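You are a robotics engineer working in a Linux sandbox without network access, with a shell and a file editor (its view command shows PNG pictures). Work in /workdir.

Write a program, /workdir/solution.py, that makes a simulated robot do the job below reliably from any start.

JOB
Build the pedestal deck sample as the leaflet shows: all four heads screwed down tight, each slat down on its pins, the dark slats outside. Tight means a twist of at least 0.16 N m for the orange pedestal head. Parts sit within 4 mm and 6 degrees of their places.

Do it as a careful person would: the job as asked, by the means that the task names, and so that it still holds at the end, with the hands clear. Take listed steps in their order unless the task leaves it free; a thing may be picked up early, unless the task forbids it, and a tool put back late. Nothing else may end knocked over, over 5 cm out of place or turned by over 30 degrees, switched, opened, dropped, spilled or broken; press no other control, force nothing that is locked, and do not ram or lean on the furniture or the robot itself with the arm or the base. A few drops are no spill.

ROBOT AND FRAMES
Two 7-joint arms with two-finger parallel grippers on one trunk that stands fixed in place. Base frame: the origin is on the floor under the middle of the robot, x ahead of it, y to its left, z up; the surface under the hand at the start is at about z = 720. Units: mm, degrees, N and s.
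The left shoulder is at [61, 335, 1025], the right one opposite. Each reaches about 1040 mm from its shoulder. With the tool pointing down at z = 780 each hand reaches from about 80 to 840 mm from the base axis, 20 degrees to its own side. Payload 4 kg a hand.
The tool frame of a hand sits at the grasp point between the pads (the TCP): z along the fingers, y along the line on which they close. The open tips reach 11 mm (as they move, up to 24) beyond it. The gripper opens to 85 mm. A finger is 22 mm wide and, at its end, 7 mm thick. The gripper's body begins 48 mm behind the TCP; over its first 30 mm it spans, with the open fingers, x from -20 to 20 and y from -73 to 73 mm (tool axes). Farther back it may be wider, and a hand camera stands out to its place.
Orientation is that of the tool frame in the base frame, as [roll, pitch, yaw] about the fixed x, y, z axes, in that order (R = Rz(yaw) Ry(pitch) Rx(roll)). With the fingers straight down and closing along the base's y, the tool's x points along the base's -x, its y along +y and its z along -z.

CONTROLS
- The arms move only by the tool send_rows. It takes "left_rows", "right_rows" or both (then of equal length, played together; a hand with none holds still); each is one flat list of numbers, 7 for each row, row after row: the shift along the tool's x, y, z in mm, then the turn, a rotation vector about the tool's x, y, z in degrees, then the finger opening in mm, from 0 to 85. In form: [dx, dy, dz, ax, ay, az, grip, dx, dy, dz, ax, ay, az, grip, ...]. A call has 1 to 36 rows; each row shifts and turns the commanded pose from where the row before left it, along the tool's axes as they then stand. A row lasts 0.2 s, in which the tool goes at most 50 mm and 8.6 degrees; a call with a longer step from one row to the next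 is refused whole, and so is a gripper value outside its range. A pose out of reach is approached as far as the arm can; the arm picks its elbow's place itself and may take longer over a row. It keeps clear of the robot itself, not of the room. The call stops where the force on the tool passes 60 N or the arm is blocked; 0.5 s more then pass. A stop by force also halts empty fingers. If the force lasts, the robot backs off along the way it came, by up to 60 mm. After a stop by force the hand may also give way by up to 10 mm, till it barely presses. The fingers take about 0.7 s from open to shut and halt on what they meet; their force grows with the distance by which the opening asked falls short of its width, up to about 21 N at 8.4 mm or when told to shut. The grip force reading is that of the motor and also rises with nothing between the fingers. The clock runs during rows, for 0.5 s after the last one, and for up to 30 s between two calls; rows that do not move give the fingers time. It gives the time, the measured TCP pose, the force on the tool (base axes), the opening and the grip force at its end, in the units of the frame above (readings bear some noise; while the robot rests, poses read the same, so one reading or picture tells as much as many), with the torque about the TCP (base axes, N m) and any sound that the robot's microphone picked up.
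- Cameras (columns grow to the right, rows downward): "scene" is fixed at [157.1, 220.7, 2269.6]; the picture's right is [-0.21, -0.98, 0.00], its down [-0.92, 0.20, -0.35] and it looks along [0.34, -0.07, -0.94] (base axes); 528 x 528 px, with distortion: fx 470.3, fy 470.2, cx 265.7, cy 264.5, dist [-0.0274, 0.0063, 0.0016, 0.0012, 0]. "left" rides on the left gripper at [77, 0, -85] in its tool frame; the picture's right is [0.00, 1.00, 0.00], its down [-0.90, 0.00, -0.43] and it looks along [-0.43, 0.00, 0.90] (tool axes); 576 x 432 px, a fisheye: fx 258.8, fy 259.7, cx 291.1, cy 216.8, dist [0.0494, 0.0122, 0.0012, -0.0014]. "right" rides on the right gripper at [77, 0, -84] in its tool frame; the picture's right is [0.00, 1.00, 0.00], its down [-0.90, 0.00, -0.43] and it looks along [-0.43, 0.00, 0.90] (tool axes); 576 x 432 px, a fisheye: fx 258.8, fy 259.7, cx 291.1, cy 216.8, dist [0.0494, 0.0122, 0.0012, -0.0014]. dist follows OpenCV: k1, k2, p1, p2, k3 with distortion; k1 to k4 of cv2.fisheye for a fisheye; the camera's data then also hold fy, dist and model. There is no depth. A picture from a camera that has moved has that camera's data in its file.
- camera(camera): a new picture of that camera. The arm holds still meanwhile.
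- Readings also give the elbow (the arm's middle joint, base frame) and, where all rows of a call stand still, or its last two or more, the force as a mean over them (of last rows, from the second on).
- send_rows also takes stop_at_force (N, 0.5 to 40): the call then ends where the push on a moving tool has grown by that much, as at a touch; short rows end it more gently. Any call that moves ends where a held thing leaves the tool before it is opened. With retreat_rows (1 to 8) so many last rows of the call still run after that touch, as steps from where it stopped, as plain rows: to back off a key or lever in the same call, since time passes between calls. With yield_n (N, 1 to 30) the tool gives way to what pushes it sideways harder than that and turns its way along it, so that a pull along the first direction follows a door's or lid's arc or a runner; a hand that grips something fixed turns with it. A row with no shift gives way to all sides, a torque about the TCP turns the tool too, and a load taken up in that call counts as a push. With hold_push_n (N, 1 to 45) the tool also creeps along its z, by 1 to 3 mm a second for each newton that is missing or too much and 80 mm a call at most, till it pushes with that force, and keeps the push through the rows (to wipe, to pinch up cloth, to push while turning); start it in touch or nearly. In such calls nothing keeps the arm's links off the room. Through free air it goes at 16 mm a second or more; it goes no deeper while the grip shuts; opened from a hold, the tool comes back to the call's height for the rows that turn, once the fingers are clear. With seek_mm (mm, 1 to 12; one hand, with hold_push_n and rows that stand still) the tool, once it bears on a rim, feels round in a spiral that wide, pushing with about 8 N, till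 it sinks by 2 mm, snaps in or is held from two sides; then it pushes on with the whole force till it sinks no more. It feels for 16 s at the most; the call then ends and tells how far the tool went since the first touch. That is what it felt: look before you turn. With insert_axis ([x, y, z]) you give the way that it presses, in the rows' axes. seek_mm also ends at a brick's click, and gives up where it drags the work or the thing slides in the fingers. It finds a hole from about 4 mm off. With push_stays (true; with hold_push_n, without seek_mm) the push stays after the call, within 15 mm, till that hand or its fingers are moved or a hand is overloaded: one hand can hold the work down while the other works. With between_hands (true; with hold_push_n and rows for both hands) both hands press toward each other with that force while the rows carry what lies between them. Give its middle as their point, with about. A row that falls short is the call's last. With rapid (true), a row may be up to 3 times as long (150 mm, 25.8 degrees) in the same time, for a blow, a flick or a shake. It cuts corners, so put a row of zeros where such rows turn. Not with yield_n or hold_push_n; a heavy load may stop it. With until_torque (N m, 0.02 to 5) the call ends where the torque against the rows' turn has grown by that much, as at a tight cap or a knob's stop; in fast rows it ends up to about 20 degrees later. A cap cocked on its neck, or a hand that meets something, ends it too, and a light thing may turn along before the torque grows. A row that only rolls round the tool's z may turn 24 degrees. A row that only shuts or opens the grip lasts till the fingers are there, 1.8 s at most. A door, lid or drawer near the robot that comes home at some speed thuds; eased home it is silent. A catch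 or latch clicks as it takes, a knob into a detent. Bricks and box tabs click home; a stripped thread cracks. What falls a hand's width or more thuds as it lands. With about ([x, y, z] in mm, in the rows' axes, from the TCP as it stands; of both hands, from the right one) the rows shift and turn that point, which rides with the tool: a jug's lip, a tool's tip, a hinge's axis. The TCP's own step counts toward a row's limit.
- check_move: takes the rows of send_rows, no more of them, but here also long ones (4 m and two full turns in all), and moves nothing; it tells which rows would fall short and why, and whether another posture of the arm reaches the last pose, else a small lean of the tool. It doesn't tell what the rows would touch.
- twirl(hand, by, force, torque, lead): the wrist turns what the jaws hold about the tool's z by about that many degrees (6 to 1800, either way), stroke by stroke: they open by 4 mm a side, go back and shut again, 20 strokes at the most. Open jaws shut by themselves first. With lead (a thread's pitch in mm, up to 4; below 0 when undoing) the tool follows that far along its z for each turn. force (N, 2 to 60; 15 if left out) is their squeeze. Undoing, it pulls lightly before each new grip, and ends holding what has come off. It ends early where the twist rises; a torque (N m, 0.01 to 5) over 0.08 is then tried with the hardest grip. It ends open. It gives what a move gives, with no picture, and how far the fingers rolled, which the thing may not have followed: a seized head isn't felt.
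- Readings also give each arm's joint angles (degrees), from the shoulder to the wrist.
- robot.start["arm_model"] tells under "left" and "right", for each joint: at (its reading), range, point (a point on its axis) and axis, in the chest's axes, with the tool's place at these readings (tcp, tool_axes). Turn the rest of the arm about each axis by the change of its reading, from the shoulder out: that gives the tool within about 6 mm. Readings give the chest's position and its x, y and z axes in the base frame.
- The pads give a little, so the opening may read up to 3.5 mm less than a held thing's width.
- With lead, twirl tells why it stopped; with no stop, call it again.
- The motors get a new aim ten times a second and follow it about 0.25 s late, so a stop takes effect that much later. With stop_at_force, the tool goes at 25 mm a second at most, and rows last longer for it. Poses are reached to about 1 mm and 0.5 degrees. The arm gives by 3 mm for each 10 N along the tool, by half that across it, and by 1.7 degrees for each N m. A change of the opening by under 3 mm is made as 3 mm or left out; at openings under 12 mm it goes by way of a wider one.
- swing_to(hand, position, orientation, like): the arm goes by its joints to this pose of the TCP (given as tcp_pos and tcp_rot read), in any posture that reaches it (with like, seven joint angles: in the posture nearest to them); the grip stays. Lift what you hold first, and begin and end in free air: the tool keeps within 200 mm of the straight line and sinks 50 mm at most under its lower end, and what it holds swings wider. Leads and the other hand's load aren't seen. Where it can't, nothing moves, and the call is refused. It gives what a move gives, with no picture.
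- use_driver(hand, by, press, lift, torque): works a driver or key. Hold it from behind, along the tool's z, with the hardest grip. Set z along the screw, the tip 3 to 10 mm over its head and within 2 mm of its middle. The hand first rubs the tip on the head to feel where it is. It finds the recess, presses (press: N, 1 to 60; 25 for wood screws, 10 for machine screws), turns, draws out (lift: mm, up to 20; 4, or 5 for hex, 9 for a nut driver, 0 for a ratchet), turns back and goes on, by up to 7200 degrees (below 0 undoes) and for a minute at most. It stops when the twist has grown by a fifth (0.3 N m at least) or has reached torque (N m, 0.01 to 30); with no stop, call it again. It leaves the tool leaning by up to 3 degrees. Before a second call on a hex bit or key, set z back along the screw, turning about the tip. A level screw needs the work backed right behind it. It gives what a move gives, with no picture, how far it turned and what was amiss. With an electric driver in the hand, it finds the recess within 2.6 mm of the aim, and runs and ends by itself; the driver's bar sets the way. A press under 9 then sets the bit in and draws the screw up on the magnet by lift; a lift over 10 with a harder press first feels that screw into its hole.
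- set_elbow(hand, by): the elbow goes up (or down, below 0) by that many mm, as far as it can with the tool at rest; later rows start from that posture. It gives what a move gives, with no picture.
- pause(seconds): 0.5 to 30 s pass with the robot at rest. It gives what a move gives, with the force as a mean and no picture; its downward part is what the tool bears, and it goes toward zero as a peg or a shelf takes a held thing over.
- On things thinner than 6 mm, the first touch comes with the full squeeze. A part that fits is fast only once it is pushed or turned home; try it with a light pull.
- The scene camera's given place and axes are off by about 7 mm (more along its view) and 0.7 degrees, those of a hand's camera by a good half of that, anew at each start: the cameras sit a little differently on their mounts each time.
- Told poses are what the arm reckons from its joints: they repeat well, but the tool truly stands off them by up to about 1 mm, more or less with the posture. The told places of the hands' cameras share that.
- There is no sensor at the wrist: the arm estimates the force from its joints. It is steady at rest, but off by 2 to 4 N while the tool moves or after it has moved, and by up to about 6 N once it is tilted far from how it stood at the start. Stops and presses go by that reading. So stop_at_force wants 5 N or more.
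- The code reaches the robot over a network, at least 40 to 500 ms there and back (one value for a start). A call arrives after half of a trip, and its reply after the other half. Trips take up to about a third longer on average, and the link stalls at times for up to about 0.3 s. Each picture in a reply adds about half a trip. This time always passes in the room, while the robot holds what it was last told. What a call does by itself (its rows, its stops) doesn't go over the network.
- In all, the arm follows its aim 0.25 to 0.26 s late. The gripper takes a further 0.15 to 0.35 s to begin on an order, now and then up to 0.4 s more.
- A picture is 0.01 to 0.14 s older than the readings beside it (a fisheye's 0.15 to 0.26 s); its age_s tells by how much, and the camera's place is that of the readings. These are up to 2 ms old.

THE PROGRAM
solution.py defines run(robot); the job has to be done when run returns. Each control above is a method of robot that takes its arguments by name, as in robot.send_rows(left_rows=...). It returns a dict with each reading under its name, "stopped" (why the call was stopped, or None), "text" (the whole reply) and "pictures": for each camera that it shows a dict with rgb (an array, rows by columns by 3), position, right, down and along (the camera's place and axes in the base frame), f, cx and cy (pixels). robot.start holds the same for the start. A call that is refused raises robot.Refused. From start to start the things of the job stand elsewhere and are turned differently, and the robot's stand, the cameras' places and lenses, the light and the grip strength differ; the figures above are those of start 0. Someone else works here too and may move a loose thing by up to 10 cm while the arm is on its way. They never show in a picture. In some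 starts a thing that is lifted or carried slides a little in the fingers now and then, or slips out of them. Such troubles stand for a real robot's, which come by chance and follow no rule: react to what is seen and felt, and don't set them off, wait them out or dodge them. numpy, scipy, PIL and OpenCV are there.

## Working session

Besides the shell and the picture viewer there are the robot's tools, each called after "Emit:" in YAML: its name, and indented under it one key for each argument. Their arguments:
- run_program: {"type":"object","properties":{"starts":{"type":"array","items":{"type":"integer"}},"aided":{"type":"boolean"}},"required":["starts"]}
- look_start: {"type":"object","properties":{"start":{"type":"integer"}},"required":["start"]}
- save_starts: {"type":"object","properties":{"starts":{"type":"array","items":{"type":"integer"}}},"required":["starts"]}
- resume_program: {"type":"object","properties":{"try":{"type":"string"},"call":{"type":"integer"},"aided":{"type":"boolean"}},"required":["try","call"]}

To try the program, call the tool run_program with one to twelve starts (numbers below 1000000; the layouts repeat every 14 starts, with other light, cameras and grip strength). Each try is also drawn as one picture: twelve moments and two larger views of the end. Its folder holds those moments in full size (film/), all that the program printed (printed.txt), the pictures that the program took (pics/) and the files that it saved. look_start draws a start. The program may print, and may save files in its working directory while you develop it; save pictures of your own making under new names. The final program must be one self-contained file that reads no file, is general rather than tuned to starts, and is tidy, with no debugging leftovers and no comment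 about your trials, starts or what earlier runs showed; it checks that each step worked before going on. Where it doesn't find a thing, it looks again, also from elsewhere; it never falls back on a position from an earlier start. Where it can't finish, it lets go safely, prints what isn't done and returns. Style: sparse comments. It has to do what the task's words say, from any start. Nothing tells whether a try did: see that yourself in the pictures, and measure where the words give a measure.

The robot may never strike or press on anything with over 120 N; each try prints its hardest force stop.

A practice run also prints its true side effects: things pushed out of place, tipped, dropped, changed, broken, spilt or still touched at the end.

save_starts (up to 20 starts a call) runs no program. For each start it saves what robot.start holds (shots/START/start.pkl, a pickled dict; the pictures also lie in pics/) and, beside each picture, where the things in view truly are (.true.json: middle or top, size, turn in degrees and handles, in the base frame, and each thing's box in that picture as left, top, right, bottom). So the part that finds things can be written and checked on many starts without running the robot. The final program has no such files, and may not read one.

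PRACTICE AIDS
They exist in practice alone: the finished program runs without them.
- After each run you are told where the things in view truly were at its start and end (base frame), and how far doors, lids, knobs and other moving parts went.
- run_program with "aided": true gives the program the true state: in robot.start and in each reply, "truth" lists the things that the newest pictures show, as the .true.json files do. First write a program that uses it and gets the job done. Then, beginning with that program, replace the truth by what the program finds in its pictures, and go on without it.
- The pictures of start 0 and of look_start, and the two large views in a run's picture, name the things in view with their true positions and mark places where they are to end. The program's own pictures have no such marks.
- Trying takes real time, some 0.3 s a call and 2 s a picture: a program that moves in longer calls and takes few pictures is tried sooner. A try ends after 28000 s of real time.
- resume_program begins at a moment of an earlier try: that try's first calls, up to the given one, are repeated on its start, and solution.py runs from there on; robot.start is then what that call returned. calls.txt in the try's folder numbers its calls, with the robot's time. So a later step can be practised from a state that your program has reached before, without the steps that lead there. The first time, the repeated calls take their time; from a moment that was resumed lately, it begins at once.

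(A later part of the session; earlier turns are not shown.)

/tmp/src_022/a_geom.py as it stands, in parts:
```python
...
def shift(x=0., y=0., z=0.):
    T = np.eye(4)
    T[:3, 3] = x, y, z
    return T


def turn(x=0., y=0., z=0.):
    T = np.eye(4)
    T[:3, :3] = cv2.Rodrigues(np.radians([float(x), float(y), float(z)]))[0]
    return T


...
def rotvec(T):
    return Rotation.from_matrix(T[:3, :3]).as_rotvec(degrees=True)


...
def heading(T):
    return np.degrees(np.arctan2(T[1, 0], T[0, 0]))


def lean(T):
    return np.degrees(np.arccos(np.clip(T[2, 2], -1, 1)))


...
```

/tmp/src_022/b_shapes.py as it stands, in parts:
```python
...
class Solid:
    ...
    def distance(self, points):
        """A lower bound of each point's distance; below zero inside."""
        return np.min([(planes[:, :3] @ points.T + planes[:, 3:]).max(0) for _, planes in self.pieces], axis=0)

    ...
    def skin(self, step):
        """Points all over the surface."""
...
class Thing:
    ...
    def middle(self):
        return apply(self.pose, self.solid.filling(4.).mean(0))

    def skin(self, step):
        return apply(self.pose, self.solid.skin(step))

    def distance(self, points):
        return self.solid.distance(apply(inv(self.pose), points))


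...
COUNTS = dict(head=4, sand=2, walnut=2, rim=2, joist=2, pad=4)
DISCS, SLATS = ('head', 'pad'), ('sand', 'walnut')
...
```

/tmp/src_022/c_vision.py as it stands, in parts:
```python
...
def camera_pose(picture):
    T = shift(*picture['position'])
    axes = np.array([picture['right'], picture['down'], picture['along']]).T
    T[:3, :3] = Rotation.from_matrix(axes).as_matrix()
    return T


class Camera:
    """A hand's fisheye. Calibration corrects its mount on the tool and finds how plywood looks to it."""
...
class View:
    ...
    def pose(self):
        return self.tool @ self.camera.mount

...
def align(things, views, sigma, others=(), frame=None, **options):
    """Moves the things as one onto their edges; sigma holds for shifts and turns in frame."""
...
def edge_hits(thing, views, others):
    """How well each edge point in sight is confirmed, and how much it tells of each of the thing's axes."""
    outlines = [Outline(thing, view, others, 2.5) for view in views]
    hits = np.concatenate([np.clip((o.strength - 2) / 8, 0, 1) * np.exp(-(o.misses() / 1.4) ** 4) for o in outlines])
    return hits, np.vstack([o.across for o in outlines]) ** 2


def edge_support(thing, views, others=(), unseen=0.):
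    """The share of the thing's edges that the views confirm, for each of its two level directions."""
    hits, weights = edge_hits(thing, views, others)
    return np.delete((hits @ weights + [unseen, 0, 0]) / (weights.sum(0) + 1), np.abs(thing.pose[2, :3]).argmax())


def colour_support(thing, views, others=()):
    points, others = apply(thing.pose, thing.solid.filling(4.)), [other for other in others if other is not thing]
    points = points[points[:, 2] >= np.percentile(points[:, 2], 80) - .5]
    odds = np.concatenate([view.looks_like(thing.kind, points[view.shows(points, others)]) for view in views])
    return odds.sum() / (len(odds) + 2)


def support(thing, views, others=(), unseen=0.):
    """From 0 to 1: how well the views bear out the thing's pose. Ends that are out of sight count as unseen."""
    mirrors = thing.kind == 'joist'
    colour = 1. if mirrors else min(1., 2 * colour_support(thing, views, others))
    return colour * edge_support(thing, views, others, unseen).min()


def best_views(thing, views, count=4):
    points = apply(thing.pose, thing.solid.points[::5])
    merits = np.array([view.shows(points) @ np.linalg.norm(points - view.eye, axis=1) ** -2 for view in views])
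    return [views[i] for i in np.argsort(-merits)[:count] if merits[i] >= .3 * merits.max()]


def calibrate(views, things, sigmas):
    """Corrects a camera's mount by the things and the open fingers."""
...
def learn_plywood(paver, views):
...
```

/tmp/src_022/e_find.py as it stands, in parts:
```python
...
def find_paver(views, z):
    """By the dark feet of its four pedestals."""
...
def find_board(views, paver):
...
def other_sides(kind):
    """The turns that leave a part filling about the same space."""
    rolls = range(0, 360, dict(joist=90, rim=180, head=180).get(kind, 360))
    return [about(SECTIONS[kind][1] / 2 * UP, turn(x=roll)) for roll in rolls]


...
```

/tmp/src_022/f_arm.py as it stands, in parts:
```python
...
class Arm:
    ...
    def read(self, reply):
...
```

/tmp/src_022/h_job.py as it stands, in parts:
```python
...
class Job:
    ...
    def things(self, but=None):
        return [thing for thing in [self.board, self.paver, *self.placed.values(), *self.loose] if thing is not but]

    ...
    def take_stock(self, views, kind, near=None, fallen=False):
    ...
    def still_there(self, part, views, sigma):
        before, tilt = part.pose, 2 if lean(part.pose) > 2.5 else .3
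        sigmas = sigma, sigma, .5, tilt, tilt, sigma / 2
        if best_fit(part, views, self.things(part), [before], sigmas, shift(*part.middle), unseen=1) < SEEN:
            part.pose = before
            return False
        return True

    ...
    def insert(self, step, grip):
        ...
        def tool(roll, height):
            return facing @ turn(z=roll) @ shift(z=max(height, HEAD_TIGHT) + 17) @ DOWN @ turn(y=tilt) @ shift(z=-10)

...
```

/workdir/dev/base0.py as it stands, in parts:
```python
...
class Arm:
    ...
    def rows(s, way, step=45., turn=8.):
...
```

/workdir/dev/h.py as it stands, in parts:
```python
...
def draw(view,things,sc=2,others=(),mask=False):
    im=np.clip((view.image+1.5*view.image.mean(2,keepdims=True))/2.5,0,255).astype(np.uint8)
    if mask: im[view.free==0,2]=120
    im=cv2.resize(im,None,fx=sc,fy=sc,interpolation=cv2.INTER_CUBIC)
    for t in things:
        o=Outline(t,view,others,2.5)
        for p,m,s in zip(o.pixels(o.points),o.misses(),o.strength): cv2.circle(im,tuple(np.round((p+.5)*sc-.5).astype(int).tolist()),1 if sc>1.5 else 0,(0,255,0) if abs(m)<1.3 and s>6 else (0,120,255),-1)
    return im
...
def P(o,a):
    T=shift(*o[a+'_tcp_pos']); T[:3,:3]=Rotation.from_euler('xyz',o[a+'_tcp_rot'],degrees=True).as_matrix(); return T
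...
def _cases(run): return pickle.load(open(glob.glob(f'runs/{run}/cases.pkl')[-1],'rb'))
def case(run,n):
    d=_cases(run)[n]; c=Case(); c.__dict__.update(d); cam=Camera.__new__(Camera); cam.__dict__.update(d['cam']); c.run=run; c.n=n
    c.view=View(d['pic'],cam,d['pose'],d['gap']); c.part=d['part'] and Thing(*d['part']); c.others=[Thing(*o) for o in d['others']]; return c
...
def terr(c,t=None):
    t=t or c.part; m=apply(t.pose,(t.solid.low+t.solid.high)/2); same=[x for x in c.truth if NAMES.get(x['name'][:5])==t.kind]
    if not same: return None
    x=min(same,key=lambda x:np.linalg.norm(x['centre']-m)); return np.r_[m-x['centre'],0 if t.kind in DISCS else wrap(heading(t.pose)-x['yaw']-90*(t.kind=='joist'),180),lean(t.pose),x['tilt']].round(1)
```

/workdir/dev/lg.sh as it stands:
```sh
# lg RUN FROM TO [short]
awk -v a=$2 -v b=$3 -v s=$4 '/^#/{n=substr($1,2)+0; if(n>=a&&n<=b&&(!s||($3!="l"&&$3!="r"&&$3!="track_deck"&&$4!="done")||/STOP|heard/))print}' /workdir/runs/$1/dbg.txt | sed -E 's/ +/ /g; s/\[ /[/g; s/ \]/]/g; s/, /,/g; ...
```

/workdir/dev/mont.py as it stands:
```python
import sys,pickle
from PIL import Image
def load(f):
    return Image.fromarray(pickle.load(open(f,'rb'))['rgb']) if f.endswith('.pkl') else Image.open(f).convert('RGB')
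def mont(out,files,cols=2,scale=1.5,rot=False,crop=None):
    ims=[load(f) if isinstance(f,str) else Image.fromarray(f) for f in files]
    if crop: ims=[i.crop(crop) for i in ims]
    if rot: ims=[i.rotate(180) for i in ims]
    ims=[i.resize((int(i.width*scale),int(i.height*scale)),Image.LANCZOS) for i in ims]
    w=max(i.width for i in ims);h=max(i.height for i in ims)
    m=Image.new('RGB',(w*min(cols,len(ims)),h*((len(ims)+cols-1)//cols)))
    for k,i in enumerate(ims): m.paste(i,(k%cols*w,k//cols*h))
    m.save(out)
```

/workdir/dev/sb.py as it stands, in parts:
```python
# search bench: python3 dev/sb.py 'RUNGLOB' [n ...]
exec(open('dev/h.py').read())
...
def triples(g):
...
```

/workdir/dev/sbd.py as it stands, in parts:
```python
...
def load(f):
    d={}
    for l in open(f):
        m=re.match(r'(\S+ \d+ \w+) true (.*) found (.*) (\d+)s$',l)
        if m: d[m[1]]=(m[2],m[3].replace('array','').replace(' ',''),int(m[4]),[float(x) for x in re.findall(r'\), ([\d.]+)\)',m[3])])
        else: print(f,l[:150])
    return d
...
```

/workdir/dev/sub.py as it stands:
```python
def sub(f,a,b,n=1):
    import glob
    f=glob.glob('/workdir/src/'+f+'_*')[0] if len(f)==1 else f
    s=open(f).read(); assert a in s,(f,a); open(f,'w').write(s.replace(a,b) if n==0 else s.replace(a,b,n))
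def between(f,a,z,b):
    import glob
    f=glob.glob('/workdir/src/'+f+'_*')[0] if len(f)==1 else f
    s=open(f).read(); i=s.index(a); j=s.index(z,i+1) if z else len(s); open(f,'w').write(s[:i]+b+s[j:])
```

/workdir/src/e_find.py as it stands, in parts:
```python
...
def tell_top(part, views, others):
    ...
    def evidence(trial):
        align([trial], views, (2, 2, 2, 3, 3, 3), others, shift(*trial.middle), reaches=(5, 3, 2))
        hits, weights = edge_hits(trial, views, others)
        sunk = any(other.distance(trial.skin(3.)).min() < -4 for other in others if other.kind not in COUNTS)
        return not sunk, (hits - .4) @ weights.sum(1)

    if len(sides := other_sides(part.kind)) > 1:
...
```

View /tmp/m.png

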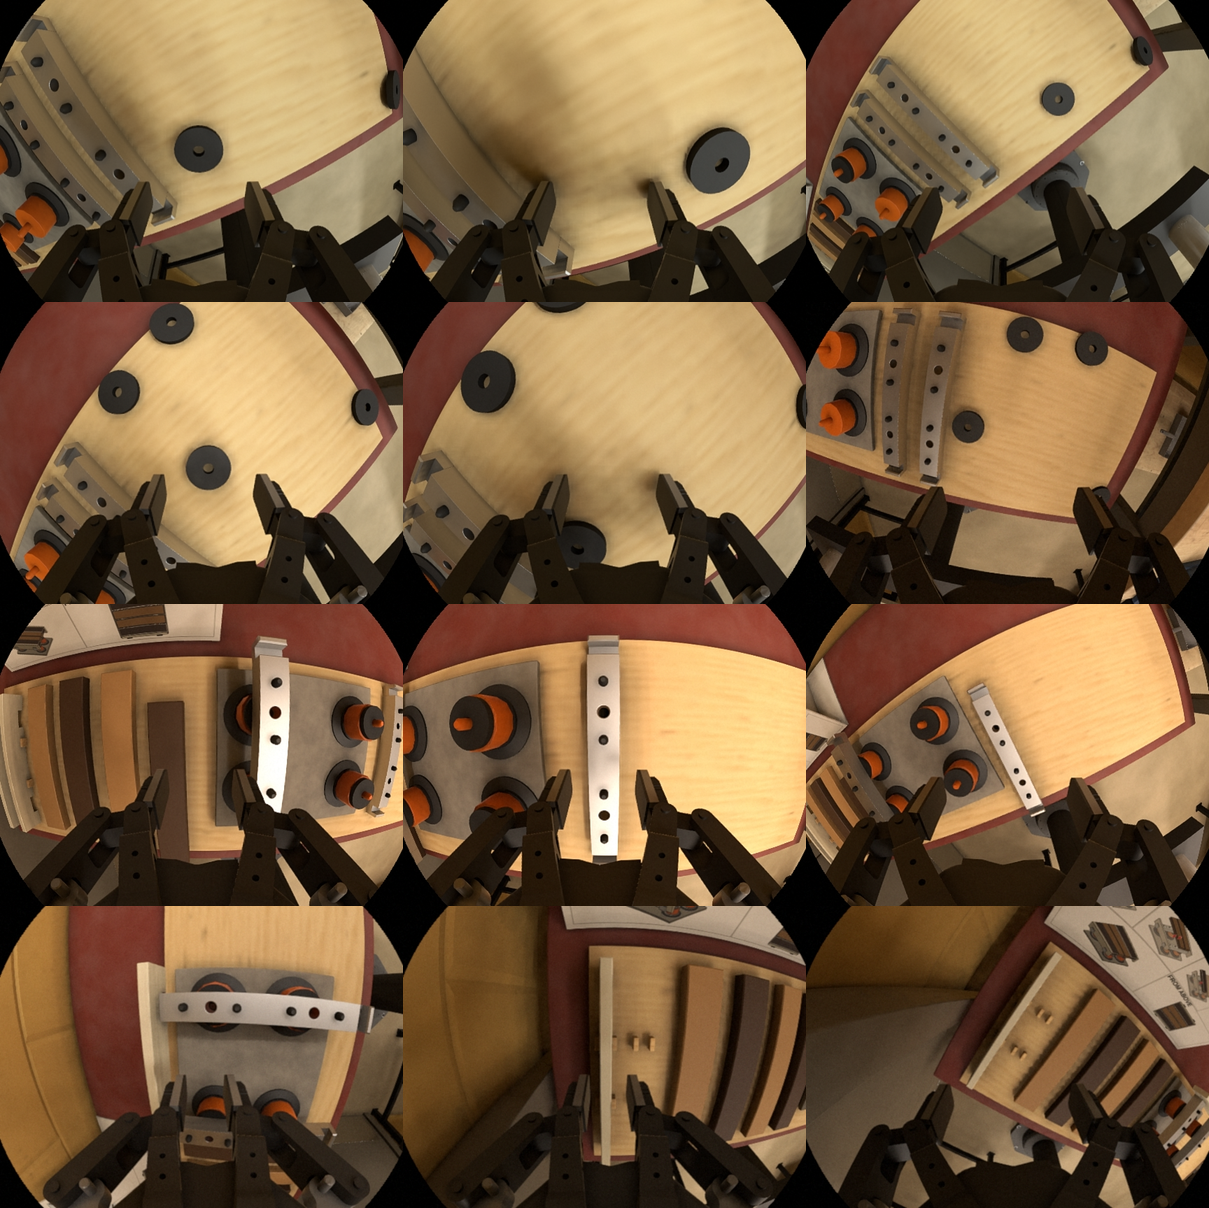

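```bash
cd /workdir; export OMP_NUM_THREADS=1 OPENBLAS_NUM_THREADS=1; cat > /tmp/t.py <<'EOF'
exec(open('dev/h.py').read())
def calls(run):
    f=open(f'runs/{run}/rec.pkl','rb')
    while True:
        try: n,k,o=pickle.load(f)
        except Exception: return
        o.pop('pictures',None); yield n,k,o
shown=0; free=[]; rows=[]
for p in sorted(glob.glob('runs/017*')+glob.glob('runs/021*')):
    run=p[5:]; prev=None; cur=[]
    for i,(n,k,o) in enumerate(calls(run)):
        if 'until_torque' in k:
            turned=np.linalg.norm(rotvec(inv(P(prev,'left'))@P(o,'left')))
            if o['stopped']:
                cur.append((round(turned,1),prev['left_torque'][2],o['left_torque'][2],o['left_gripper_force']))
                if not shown: print(o['text'][:900]); shown=1
            else: free.append(o['left_torque'][2]); cur=[c for c in cur]+[('free',round(turned))]*bool(cur)
        elif n=='camera' and cur: rows.append((run,i,cur)); cur=[]
        if 'left_tcp_pos' in o: prev=o
print('free strokes',len(free),np.mean(free),np.std(free))
S=np.array([c for _,_,cur in rows for c in cur if c[0]!='free']); print('stops',len(S),'before',S[:,1].mean(),S[:,1].std(),'after',S[:,2].mean(),S[:,2].std(),'corr',np.corrcoef(S[:,1],S[:,2])[0,1])
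print(collections.Counter(len(c) for _,_,c in rows))
for r in sorted(rows,key=lambda r:max(abs(c[2]) for c in r[2] if c[0]!='free'))[:8]: print(r[0],r[1],[tuple(map(lambda x:x if isinstance(x,str) else float(x),c)) for c in r[2]])
EOF
python3 /tmp/t.py
```

```text
clock: 193.8
left_tcp_pos: [739.3, 268.0, 783.1]
left_tcp_rot: [180.0, -0.1, 20.7]
left_wrist_force: [-1.4, 1.2, -0.3]
left_torque: [-0.01, 0.2, 0.02]
left_finger_gap: 53.6
left_gripper_force: 20.7
left_joint angles: [6.1, 66.0, 3.3, 43.3, -3.1, 70.7, -24.5]
left_elbow: [443.0, 294.0, 1196.0]
right_tcp_pos: [300.2, -370.4, 1015.4]
right_tcp_rot: [180.0, 0.1, 0.2]
right_wrist_force: [1.1, -1.3, -0.7]
right_torque: [0.24, 0.25, -0.18]
right_finger_gap: 85.2
right_gripper_force: 0.0
right_joint angles: [-36.3, -6.4, -23.2, 117.9, -2.7, 68.1, 14.4]
right_elbow: [16.9, -304.9, 1443.1]
left joints allow a turn about the tool's z of: [220.0, -160.0]
chest position: [0.0, -0.1, 1024.9]
chest axes: [[1.0, 0.0, 0.0], [0.0, 1.0, 0.0], [0.0, 0.0, 1.0]]
stopped in row 22 (left hand): the torque grew by the amount asked; the commanded pose is now the measured one
free strokes 501 0.05187624750499002 0.1027509471509134
stops 345 before -0.008434782608695651 0.10091688045706043 after -0.14715942028985507 0.1337791412857109 corr 0.27575126508900827
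Counter({3: 48, 4: 26, 9: 8, 7: 4, 6: 3, 10: 2, 8: 2, 2: 2, 5: 1})
017_start46 218 [(79.9, 0.16, 0.01, 39.2), (1.8, 0.06, 0.03, 39.8), (0.6, 0.1, -0.01, 39.6)]
017_start45 222 [(76.0, 0.03, -0.02, 28.2), (6.7, 0.12, -0.05, 27.3), (1.2, 0.11, -0.07, 28.0), (1.8, 0.11, -0.08, 28.1)]
021_start77 251 [(72.8, 0.1, -0.06, 25.2), (6.9, 0.11, -0.03, 24.3), (1.2, 0.09, -0.09, 24.3), (2.0, 0.08, -0.1, 24.7)]
021_start74 85 [(74.0, 0.08, -0.12, 39.7), (6.1, 0.12, -0.03, 39.9), (0.7, 0.06, 0.0, 39.5)]
021_start77 111 [(72.7, 0.09, -0.1, 24.6), (6.5, 0.15, 0.12, 25.3), (0.4, 0.06, -0.08, 24.5)]
021_start77 325 [(74.2, 0.07, -0.04, 24.7), (6.6, 0.11, -0.07, 24.7), (1.0, 0.09, -0.12, 24.9), (3.0, 0.1, -0.09, 24.0)]
017_start0 141 [(78.0, -0.11, 0.11, 20.5), ('free', 122.0), ('free', 160.0), (38.2, -0.12, 0.13, 20.3), ('free', 162.0), ('free', 160.0), ('free', 160.0), (74.4, 0.07, -0.06, 20.7), (6.4, 0.08, -0.1, 19.8), (1.6, 0.07, -0.04, 20.1)]
017_start48 242 [(31.5, -0.26, 0.04, 24.6), ('free', 169.0), ('free', 160.0), (46.2, -0.21, -0.02, 25.0), ('free', 154.0), ('free', 160.0), (60.5, -0.23, -0.13, 25.1), (20.1, -0.04, -0.02, 25.1), (0.3, -0.03, -0.05, 24.4), (0.9, 0.01, -0.11, 25.1)]
```

```bash
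cd /workdir; ls runs | cut -d_ -f1 | uniq -c | tr '\n' ' '; echo; grep -l "until_torque" runs/00*/solution.py runs/011*/solution.py | head; for r in runs/007* runs/008* runs/011*; do echo == $r; wc -l < $r/solution.py; grep -n -i "torque\|twist" $r/printed.txt | tail -6 | cut -c1-220; done 2>/dev/null | head -50
```

```text
      1 002       1 003       1 004       1 005       5 006       1 007       1 008       8 009       4 010       4 012       1 013      12 014      12 015      12 016      12 017       1 018       1 019       1 020      12 021      12 022 
runs/007_start2/solution.py
runs/009_start15/solution.py
runs/009_start17/solution.py
runs/009_start19/solution.py
runs/009_start20/solution.py
runs/009_start23/solution.py
runs/009_start24/solution.py
runs/009_start25/solution.py
runs/009_start26/solution.py
== runs/007_start2
90
3:STOP stopped in row 13 (left hand): the torque grew by the amount asked; the commanded pose is now the measured one
8:STOP stopped in row 3 (left hand): the torque grew by the amount asked; the commanded pose is now the measured one
28:TEXT ['clock: 112.7', 'left_tcp_pos: [634.7, 98.7, 786.4]', 'left_tcp_rot: [-179.7, 0.3, 56.3]', 'left_wrist_force: [-2.6, 1.2, 0.0]', 'left_mean force: [-1.75, 1.51, 0.39]', 'left_torque: [0.08, -0.47, 0.08]', 'left_
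30:STOP stopped in row 8 (left hand): the torque grew by the amount asked; the commanded pose is now the measured one
== runs/008_start2
77
== runs/011*grep: runs/011*/solution.py: No such file or directory
```

```bash
cd /workdir; python3 - <<'EOF'
import glob,sys,numpy as np
sys.path.insert(0,'dev')
from mont import mont
from PIL import Image
fs=[f for f in sorted(glob.glob('runs/022_start101/pics/*t.png')) if 430<=int(f.split('/')[-1][:3])<=466]
print([f.split('/')[-1] for f in fs])
mont('/tmp/m.png',[np.array(Image.open(fs[i]).convert('RGB')) for i in (0,4,8,12,13,1)],3,.75)
EOF
```

```text
['431_left.png', '433_left.png', '437_left.png', '439_left.png', '441_left.png', '444_left.png', '446_left.png', '448_left.png', '450_left.png', '452_left.png', '454_left.png', '456_left.png', '458_left.png', '461_left.png', '463_left.png']
```

View /tmp/m.png

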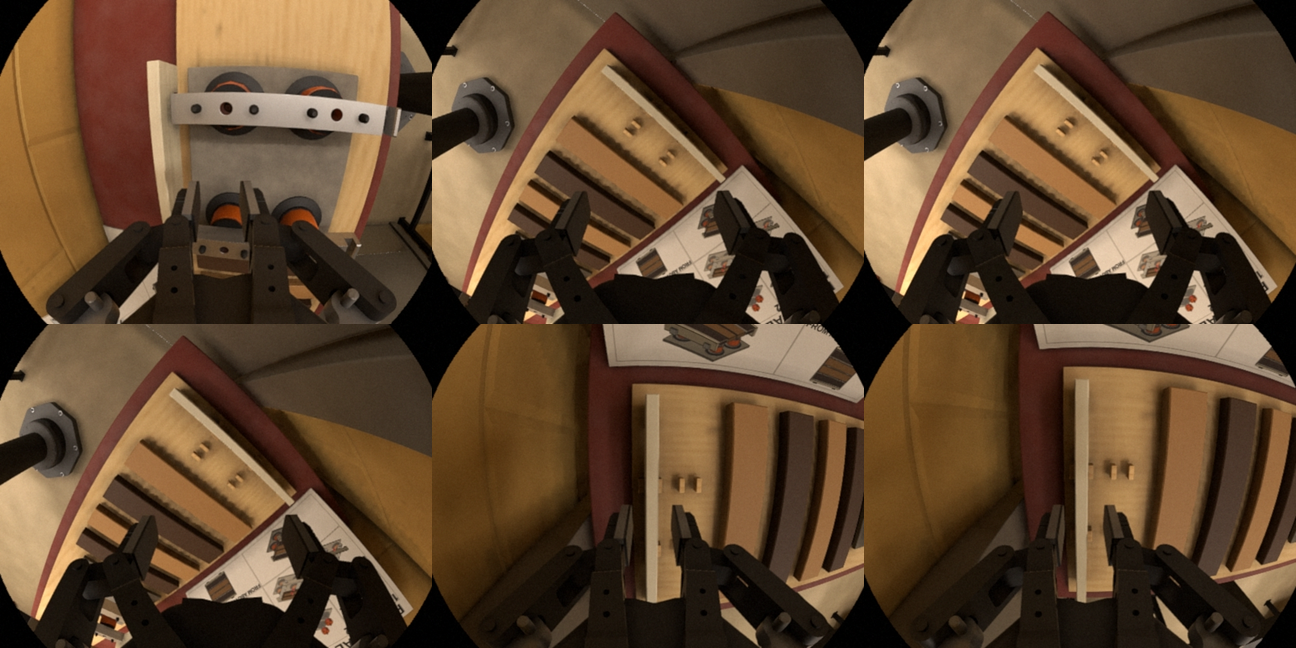

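Emit:
save_starts:
  starts: [99,101]

```text
shots/99: start.pkl, pics/000_scene.true.json, pics/000_right.true.json, pics/000_left.true.json
shots/101: start.pkl, pics/000_scene.true.json, pics/000_right.true.json, pics/000_left.true.json
```

```bash
cd /workdir; cat runs/022_start101/pics/433_left.json | tr -d ' \n' | cut -c1-600; echo; tail -22 runs/008_start2/solution.py | cut -c1-200; tail -25 runs/008_start2/printed.txt | cut -c1-170
```

```text
{"position":[756.8,731.1,941.5],"right":[0.0057,-1.0,-0.0046],"down":[-0.952,-0.0067,0.3059],"along":[-0.3059,0.0026,-0.9521],"f":258.8,"cx":291.1,"cy":216.8,"fy":259.7,"dist":[0.0494,0.0122,0.0012,-0.0014],"model":"fisheye","age_s":0.24}

    def __init__(s,r): s.r=r; s.start=r.start; s.clock=r.start.get('clock',0)
    def __getattr__(s,n):
        def f(**k):
            t=time.time(); o=getattr(s.r,n)(**k); c=o.get('clock',s.clock); print('  [%s real %.1f sim %.1f]'%(n,time.time()-t,c-s.clock)); s.clock=c; return o
        return f
def shot(A,t,what=None):
    A.take(A.robot.pause(seconds=.5)); r=A.shot(t)
    if what and r.get('truth'):
        T=r['truth']; T=T['things'] if isinstance(T,dict) else T
        print('TRUTH',[(x['centre'],x['yaw'],x['tilt'],x['foot_top_z']) for x in T if what in x['name'] and abs(x['centre'][1]-A.p[1])<60])
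def words(r): print('TEXT',[l for l in r['text'].split('\n') if not l.startswith(('right_','chest','left_elbow'))])
def run(robot):
    L = Arm(robot,'left')
    def do(tag,rows,**k):
        r=L.send(rows,**k)
        T=r['truth']; T=T['things'] if isinstance(T,dict) else T
        print(tag,r['left_tcp_rot'][2],r['left_torque'][2],L.gap,[(x['yaw']) for x in T if 'head' in x['name'] and abs(x['centre'][1]-98)<30],[l for l in r['text'].split('\n') if not l.startswith(('le
    do('open',[[0]*6+[64]]*2)
    do('shut',[[0]*6+[0]]*2)
    for i in range(24): do('t',[[0,0,0,0,0,2 if i<10 else 5,0]])
    do('open',[[0]*6+[64]]*2)
    shot(L,'x','head')
t 38.3 0.22 53.8 [128.0] []
t 36.2 0.21 53.8 [126.0] []
t 34.3 0.39 53.8 [124.0] []
t 32.3 0.41 53.8 [122.0] []
t 30.5 0.46 53.8 [120.0] []
t 29.0 0.76 53.8 [119.0] []
t 26.7 0.73 53.8 [119.0] []
t 24.9 0.6 53.4 [119.0] []
t 22.7 0.53 53.4 [119.0] []
t 17.8 0.58 53.0 [119.0] []
t 13.0 0.73 53.4 [119.0] []
t 8.4 0.81 53.4 [119.0] []
t 3.1 0.73 53.8 [119.0] []
t -2.3 0.53 53.8 [119.0] []
t -7.5 0.5 53.4 [119.0] []
t -12.7 0.35 53.0 [119.0] []
t -16.5 0.82 53.0 [119.0] []
t -21.8 0.88 53.4 [119.0] []
t -27.1 0.77 53.8 [119.0] []
t -32.2 0.58 53.8 [119.0] []
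t -37.3 0.57 53.4 [119.0] []
t -42.4 0.45 53.4 [119.0] []
t -46.6 0.92 53.4 [119.0] []
open -48.2 0.09 64.0 [119.0] []
TRUTH [([635.0, 98.0, 782.0], 119.0, 0, [756.0, 808.0])]
```

```bash
cd /workdir; export OMP_NUM_THREADS=1 OPENBLAS_NUM_THREADS=1; cat > dev/fp.py <<'EOF'
# views of a final-build run from its pics/ (needs save_starts for that start)
exec(open('dev/h.py').read())
from PIL import Image
def final_run(run):
    st=pickle.load(open('shots/%s/start.pkl'%run.split('start')[1],'rb')); cams={a:Camera(st['pictures'][a],P(st,a)) for a in ('left','right')}; told={a:c.mount for a,c in cams.items()}
    def view(n,gap=85):
        f=glob.glob(f'runs/{run}/pics/{n:03d}_*t.png')[0]; a=f.split('_')[-1][:-4]; p=json.load(open(f[:-3]+'json')); p['rgb']=np.array(Image.open(f).convert('RGB'))
        return View(p,cams[a],camera_pose(p)@inv(told[a]),gap)
    ns=[n for n in sorted(int(f.split('/')[-1][:3]) for f in glob.glob(f'runs/{run}/pics/*t.png')) if n]
    V=[view(n) for n in ns[:12]]; left,right=V[:6],V[6:]; paver=find_paver(left[:1],731)
    calibrate(left[:4],[paver],[(9,9,9,.01,.01,2)]); calibrate(right,[copy.copy(paver)],[(.1,.1,.1,.01,.01,.02)]); learn_plywood(paver,left); learn_plywood(paver,right)
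    job=Job.__new__(Job); job.paver=paver; job.board=find_board(V,paver); job.loose=[]; job.placed={}; job.strays=[]
    for k in COUNTS: job.take_stock(V,k)
    return job,view
EOF
cat > /tmp/t.py <<'EOF'
exec(open('dev/fp.py').read())
job,view=final_run('022_start101'); rims=sorted((p for p in job.loose if p.kind=='rim'),key=lambda p:p.middle[1])
d=lambda p:(p.middle.round(1),round(heading(p.pose),1),round(lean(p.pose),1))
print([d(p) for p in rims]); rims[0].pose=shift(802,183,795)@turn(z=90); rim=rims[1]; true=rim.pose; ims=[]
job.loose=[p for p in job.loose if p.kind in('rim',*SLATS)]
for h,tri in ((433,(437,439,441)),(444,(446,448,450)),(452,(454,456,458)),(461,())):
    v=view(h,28); before=d(rim); ok=job.still_there(rim,[v],3); t=Thing('rim',true); align([t],[v],(3,3,.5,.3,.3,1.5),job.things(rim))
    print(h,'tool',v.tool[:3,3].round(),before,ok,d(rim),edge_support(rim,[v],job.things(rim),1),round(colour_support(rim,[v],job.things(rim)),2),'| true',d(t),edge_support(t,[v],job.things(rim),1),round(colour_support(t,[v],job.things(rim)),2))
    ims.append(draw(v,[rim],3,job.things(rim)))
    if tri:
        job.loose.remove(rim); V=[view(n) for n in tri]; job.take_stock(V,'rim',np.r_[rim.middle[:2],731],True); rim=job.loose[-1]; print('  found',d(rim),support(rim,V,job.things()))
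mont('/tmp/m.png',ims,4,.9,crop=(680,150,1080,1150))
EOF
python3 /tmp/t.py | sed 's/np.float64//g;s/array//g'
```

```text
[(([667. , 687.9, 755.7]), (0.1), (0.2)), (([667.6, 733.1, 756. ]), (0.1), (0.1))]
433 tool [691. 731. 847.] (([667.6, 733.1, 756. ]), (0.1), (0.1)) True (([667.1, 733.1, 756. ]), (0.0), (0.1)) [0.98 0.97] 0.99 | true (([667.1, 733.1, 756. ]), (0.0), (0.1)) [0.98 0.97] 0.99
  found (([666.8, 731. , 753.5]), (0.1), (175.9)) 0.23748745132480575
444 tool [661. 738. 845.] (([666.8, 731. , 753.5]), (0.1), (175.9)) False (([666.8, 731. , 753.5]), (0.1), (175.9)) [0.21 0.97] 0.98 | true (([667.2, 732.2, 755.9]), (-0.0), (0.5)) [1.  0.7] 0.98
  found (([667. , 731.9, 756.2]), (-179.9), (2.9)) 0.8240104470052374
452 tool [611. 738. 845.] (([667. , 731.9, 756.2]), (-179.9), (2.9)) True (([667.2, 732.1, 756.1]), (-179.8), (2.8)) [1.   0.96] 0.98 | true (([667.3, 732.6, 755.9]), (0.5), (0.4)) [1.   0.66] 0.98
  found (([666.7, 731.7, 753.6]), (-179.9), (176.5)) 0.24408624117308422
461 tool [694. 737. 845.] (([666.7, 731.7, 753.6]), (-179.9), (176.5)) False (([666.7, 731.7, 753.6]), (-179.9), (176.5)) [0.21 0.92] 0.98 | true (([666.9, 732.5, 755.9]), (-0.1), (0.5)) [1.   0.89] 0.98
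```

View /tmp/m.png

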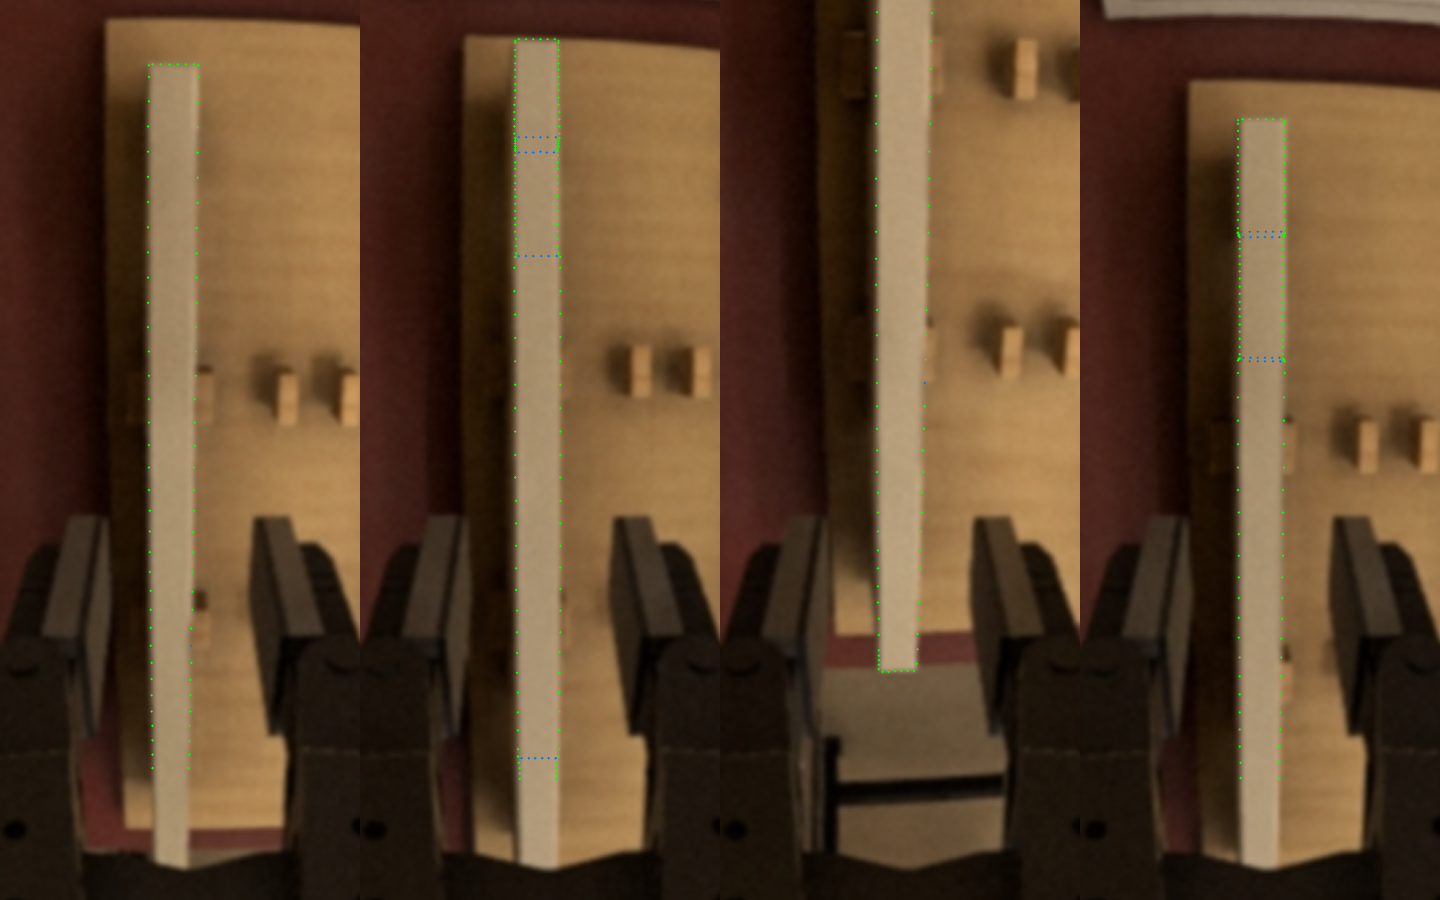

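```bash
cd /workdir; export OMP_NUM_THREADS=1 OPENBLAS_NUM_THREADS=1; cat > /tmp/t.py <<'EOF'
__name__='x'; exec(open('dev/fp.py').read()); exec(open('dev/sb.py').read())
def ev(part,views,others):
    out=[]
    for side in other_sides(part.kind):
        t=Thing(part.kind,part.pose@side); align([t],views,(2,2,2,3,3,3),others,shift(*t.middle),reaches=(5,3,2)); h,w=edge_hits(t,views,others)
        sunk=any(o.distance(t.skin(3.)).min()<-4 for o in others if o.kind not in COUNTS)
        out.append(np.array([(h-.4)@w.sum(1),(h-.4)@w[:,0],100*edge_support(t,views,others).prod()])-1000*sunk)
    return np.array(out)
def show(tag,p,V,others,tilt,force=False):
    e=ev(p,best_views(p,V),others); s=np.sort(e,0); M[p.kind].append((s[-1]-s[-2]).clip(max=abs(s[-1]))/abs(s[-1]))
    if force or e.argmax(0).any(): print(tag,p.kind,'lean',round(lean(p.pose)),'true',tilt,e.argmax(0),e.T.round().astype(int).tolist(),flush=True)
M=collections.defaultdict(list)
job,view=final_run('022_start101'); rim=max((p for p in job.loose if p.kind=='rim'),key=lambda p:p.middle[1]); job.loose=[p for p in job.loose if p.kind in SLATS]
for tri in ((437,439,441),(446,448,450),(454,456,458)): show(tri[0],rim,[view(n) for n in tri],job.things(),0,True)
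for g in ('016*','017*','021*'):
    for run,ns in triples(g):
        C=_cases(run); nxt=min((n for n in C if n>ns[-1]),default=None)
        if nxt and C[nxt]['who']=='pick' and C[nxt]['part'][0] in('rim','joist','head'):
            c=case(run,nxt); V=[case(run,n).view for n in ns]
            if support(c.part,V,c.others)>.4: show((run,ns[0]),c.part,V,c.others,terr(c)[-1] if terr(c) is not None else None)
for k,m in M.items(): print(k,len(m),np.percentile(m,[0,10,50],axis=0).T.round(2).tolist())
EOF
timeout 570 python3 /tmp/t.py
```

```text
437 rim lean 0 true 0 [1 0 0] [[170, 179], [15, -21], [62, 19]]
446 rim lean 0 true 0 [0 0 0] [[236, 183], [17, -21], [71, 19]]
454 rim lean 0 true 0 [1 0 0] [[181, 182], [16, -20], [64, 20]]
('016_start54', 95) head lean 136 true 45.0 [1 1 0] [[-896, -867], [-972, -967], [-909, -911]]
('016_start58', 37) joist lean 180 true 0.0 [2 2 2] [[-724, -917, 458, 88], [-938, -953, 165, 43], [-920, -972, 79, 28]]
('017_start45', 374) joist lean 180 true 0.0 [2 2 2] [[-707, 75, 475, -891], [-946, 27, 167, -961], [-927, 25, 75, -968]]
('017_start64', 138) head lean 178 true 0.0 [1 1 1] [[-901, 114], [-955, 53], [-918, 74]]
('021_start80', 35) head lean 19 true 19.0 [0 0 1] [[115, 101], [55, 47], [74, 82]]
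('021_start82', 97) head lean 1 true 0.0 [0 0 1] [[126, 105], [62, 50], [83, 88]]
rim 23 [[0.0, 0.16, 0.57], [0.7, 0.71, 1.0], [0.57, 0.59, 0.67]]
head 29 [[0.03, 0.16, 1.0], [0.0, 0.13, 1.0], [0.0, 0.27, 1.0]]
joist 15 [[0.38, 0.41, 0.56], [0.65, 0.77, 0.88], [0.05, 0.53, 0.58]]
```

```bash
cd /workdir; python3 - <<'EOF'
exec(open('dev/sub.py').read())
sub('e',"        return not sunk, (hits - .4) @ weights.sum(1)\n","        return not sunk, (hits - .4) @ (weights.sum(1) if part.kind in DISCS else weights[:, 0])\n")
EOF
for f in runs/01[5-7]*/dbg.txt runs/021*/dbg.txt; do grep -B5 "did not get round" $f | grep -E "STOP|grasp" | head -3 | sed -E "s/ +/ /g; s/\[ /[/g; s|^|${f:5:11} |; s/: the force on the tool.*/ force/; s/ \((left|right) hand\)//" | cut -c1-170; done
```

```text
015_start40 #112 t263 l 16 to [697.4 25.4 762.5] err [3.8 -8. 19.4] 1.3 gap 65.7 F [2.5, -0.6, 3.4] j [22 23 83 -31] t 0.1 STOP row 15 force
015_start41 #29 t60 l 15 to [702.5 457.1 754.5] err [-0.2 -0.1 14.3] 0.3 gap 64.4 F [0.5, -0.9, 1.5] j [11 54 64 16] t -0.13 STOP row 14 force
015_start49 #164 t402 l 15 to [699.6 452.2 755.6] err [0.7 0.2 14.1] 0.3 gap 64.7 F [-0.2, 0.9, 2.0] j [52 56 74 36] t -0.01 STOP row 14 force
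015_start49 #174 t433 l 15 to [695.1 452.6 755.9] err [0.4 1.3 16.6] 0.4 gap 64.4 F [0.0, 0.7, 1.9] j [45 89 43 69] t 0.11 STOP row 13 force
015_start49 #184 t464 l 15 to [609.2 454.7 754. ] err [0.5 0.6 15.4] 0.3 gap 64.4 F [-0.8, 1.5, 3.7] j [52 82 63 49] t 0.11 STOP row 13 force
017_start12 #352 t906 grasp left False gap 0.0 of 48 tilt 0
017_start45 #268 t730 grasp left False gap 0.0 of 48 tilt 7
021_start71 #246 t640 grasp right False gap 0.0 of 48 tilt 0
021_start72 #510 t1238 grasp left False gap 22.8 of 45 tilt 7
021_start73 #348 t1029 grasp left False gap 0.0 of 48 tilt 0
021_start75 #352 t913 grasp right False gap 0.0 of 48 tilt 0
021_start75 #534 t1408 grasp left False gap 0.0 of 45 tilt 8
021_start80 #271 t710 grasp left False gap 0.0 of 48 tilt 8
```

```bash
cd /workdir; ls; ls src; cmp solution.py /tmp/solution_022.py && echo same; diff -r src /tmp/src_022; wc -l solution.py
```

```text
dbg.txt
dev
pics
runs
shots
solution.py
src
start0
a_geom.py
b_shapes.py
c_vision.py
d_terrain.py
e_find.py
f_arm.py
g_plan.py
h_job.py
z_debug.py
same
diff -r src/e_find.py /tmp/src_022/e_find.py
206c206
<         return not sunk, (hits - .4) @ (weights.sum(1) if part.kind in DISCS else weights[:, 0])
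---
>         return not sunk, (hits - .4) @ weights.sum(1)
1912 solution.py
```

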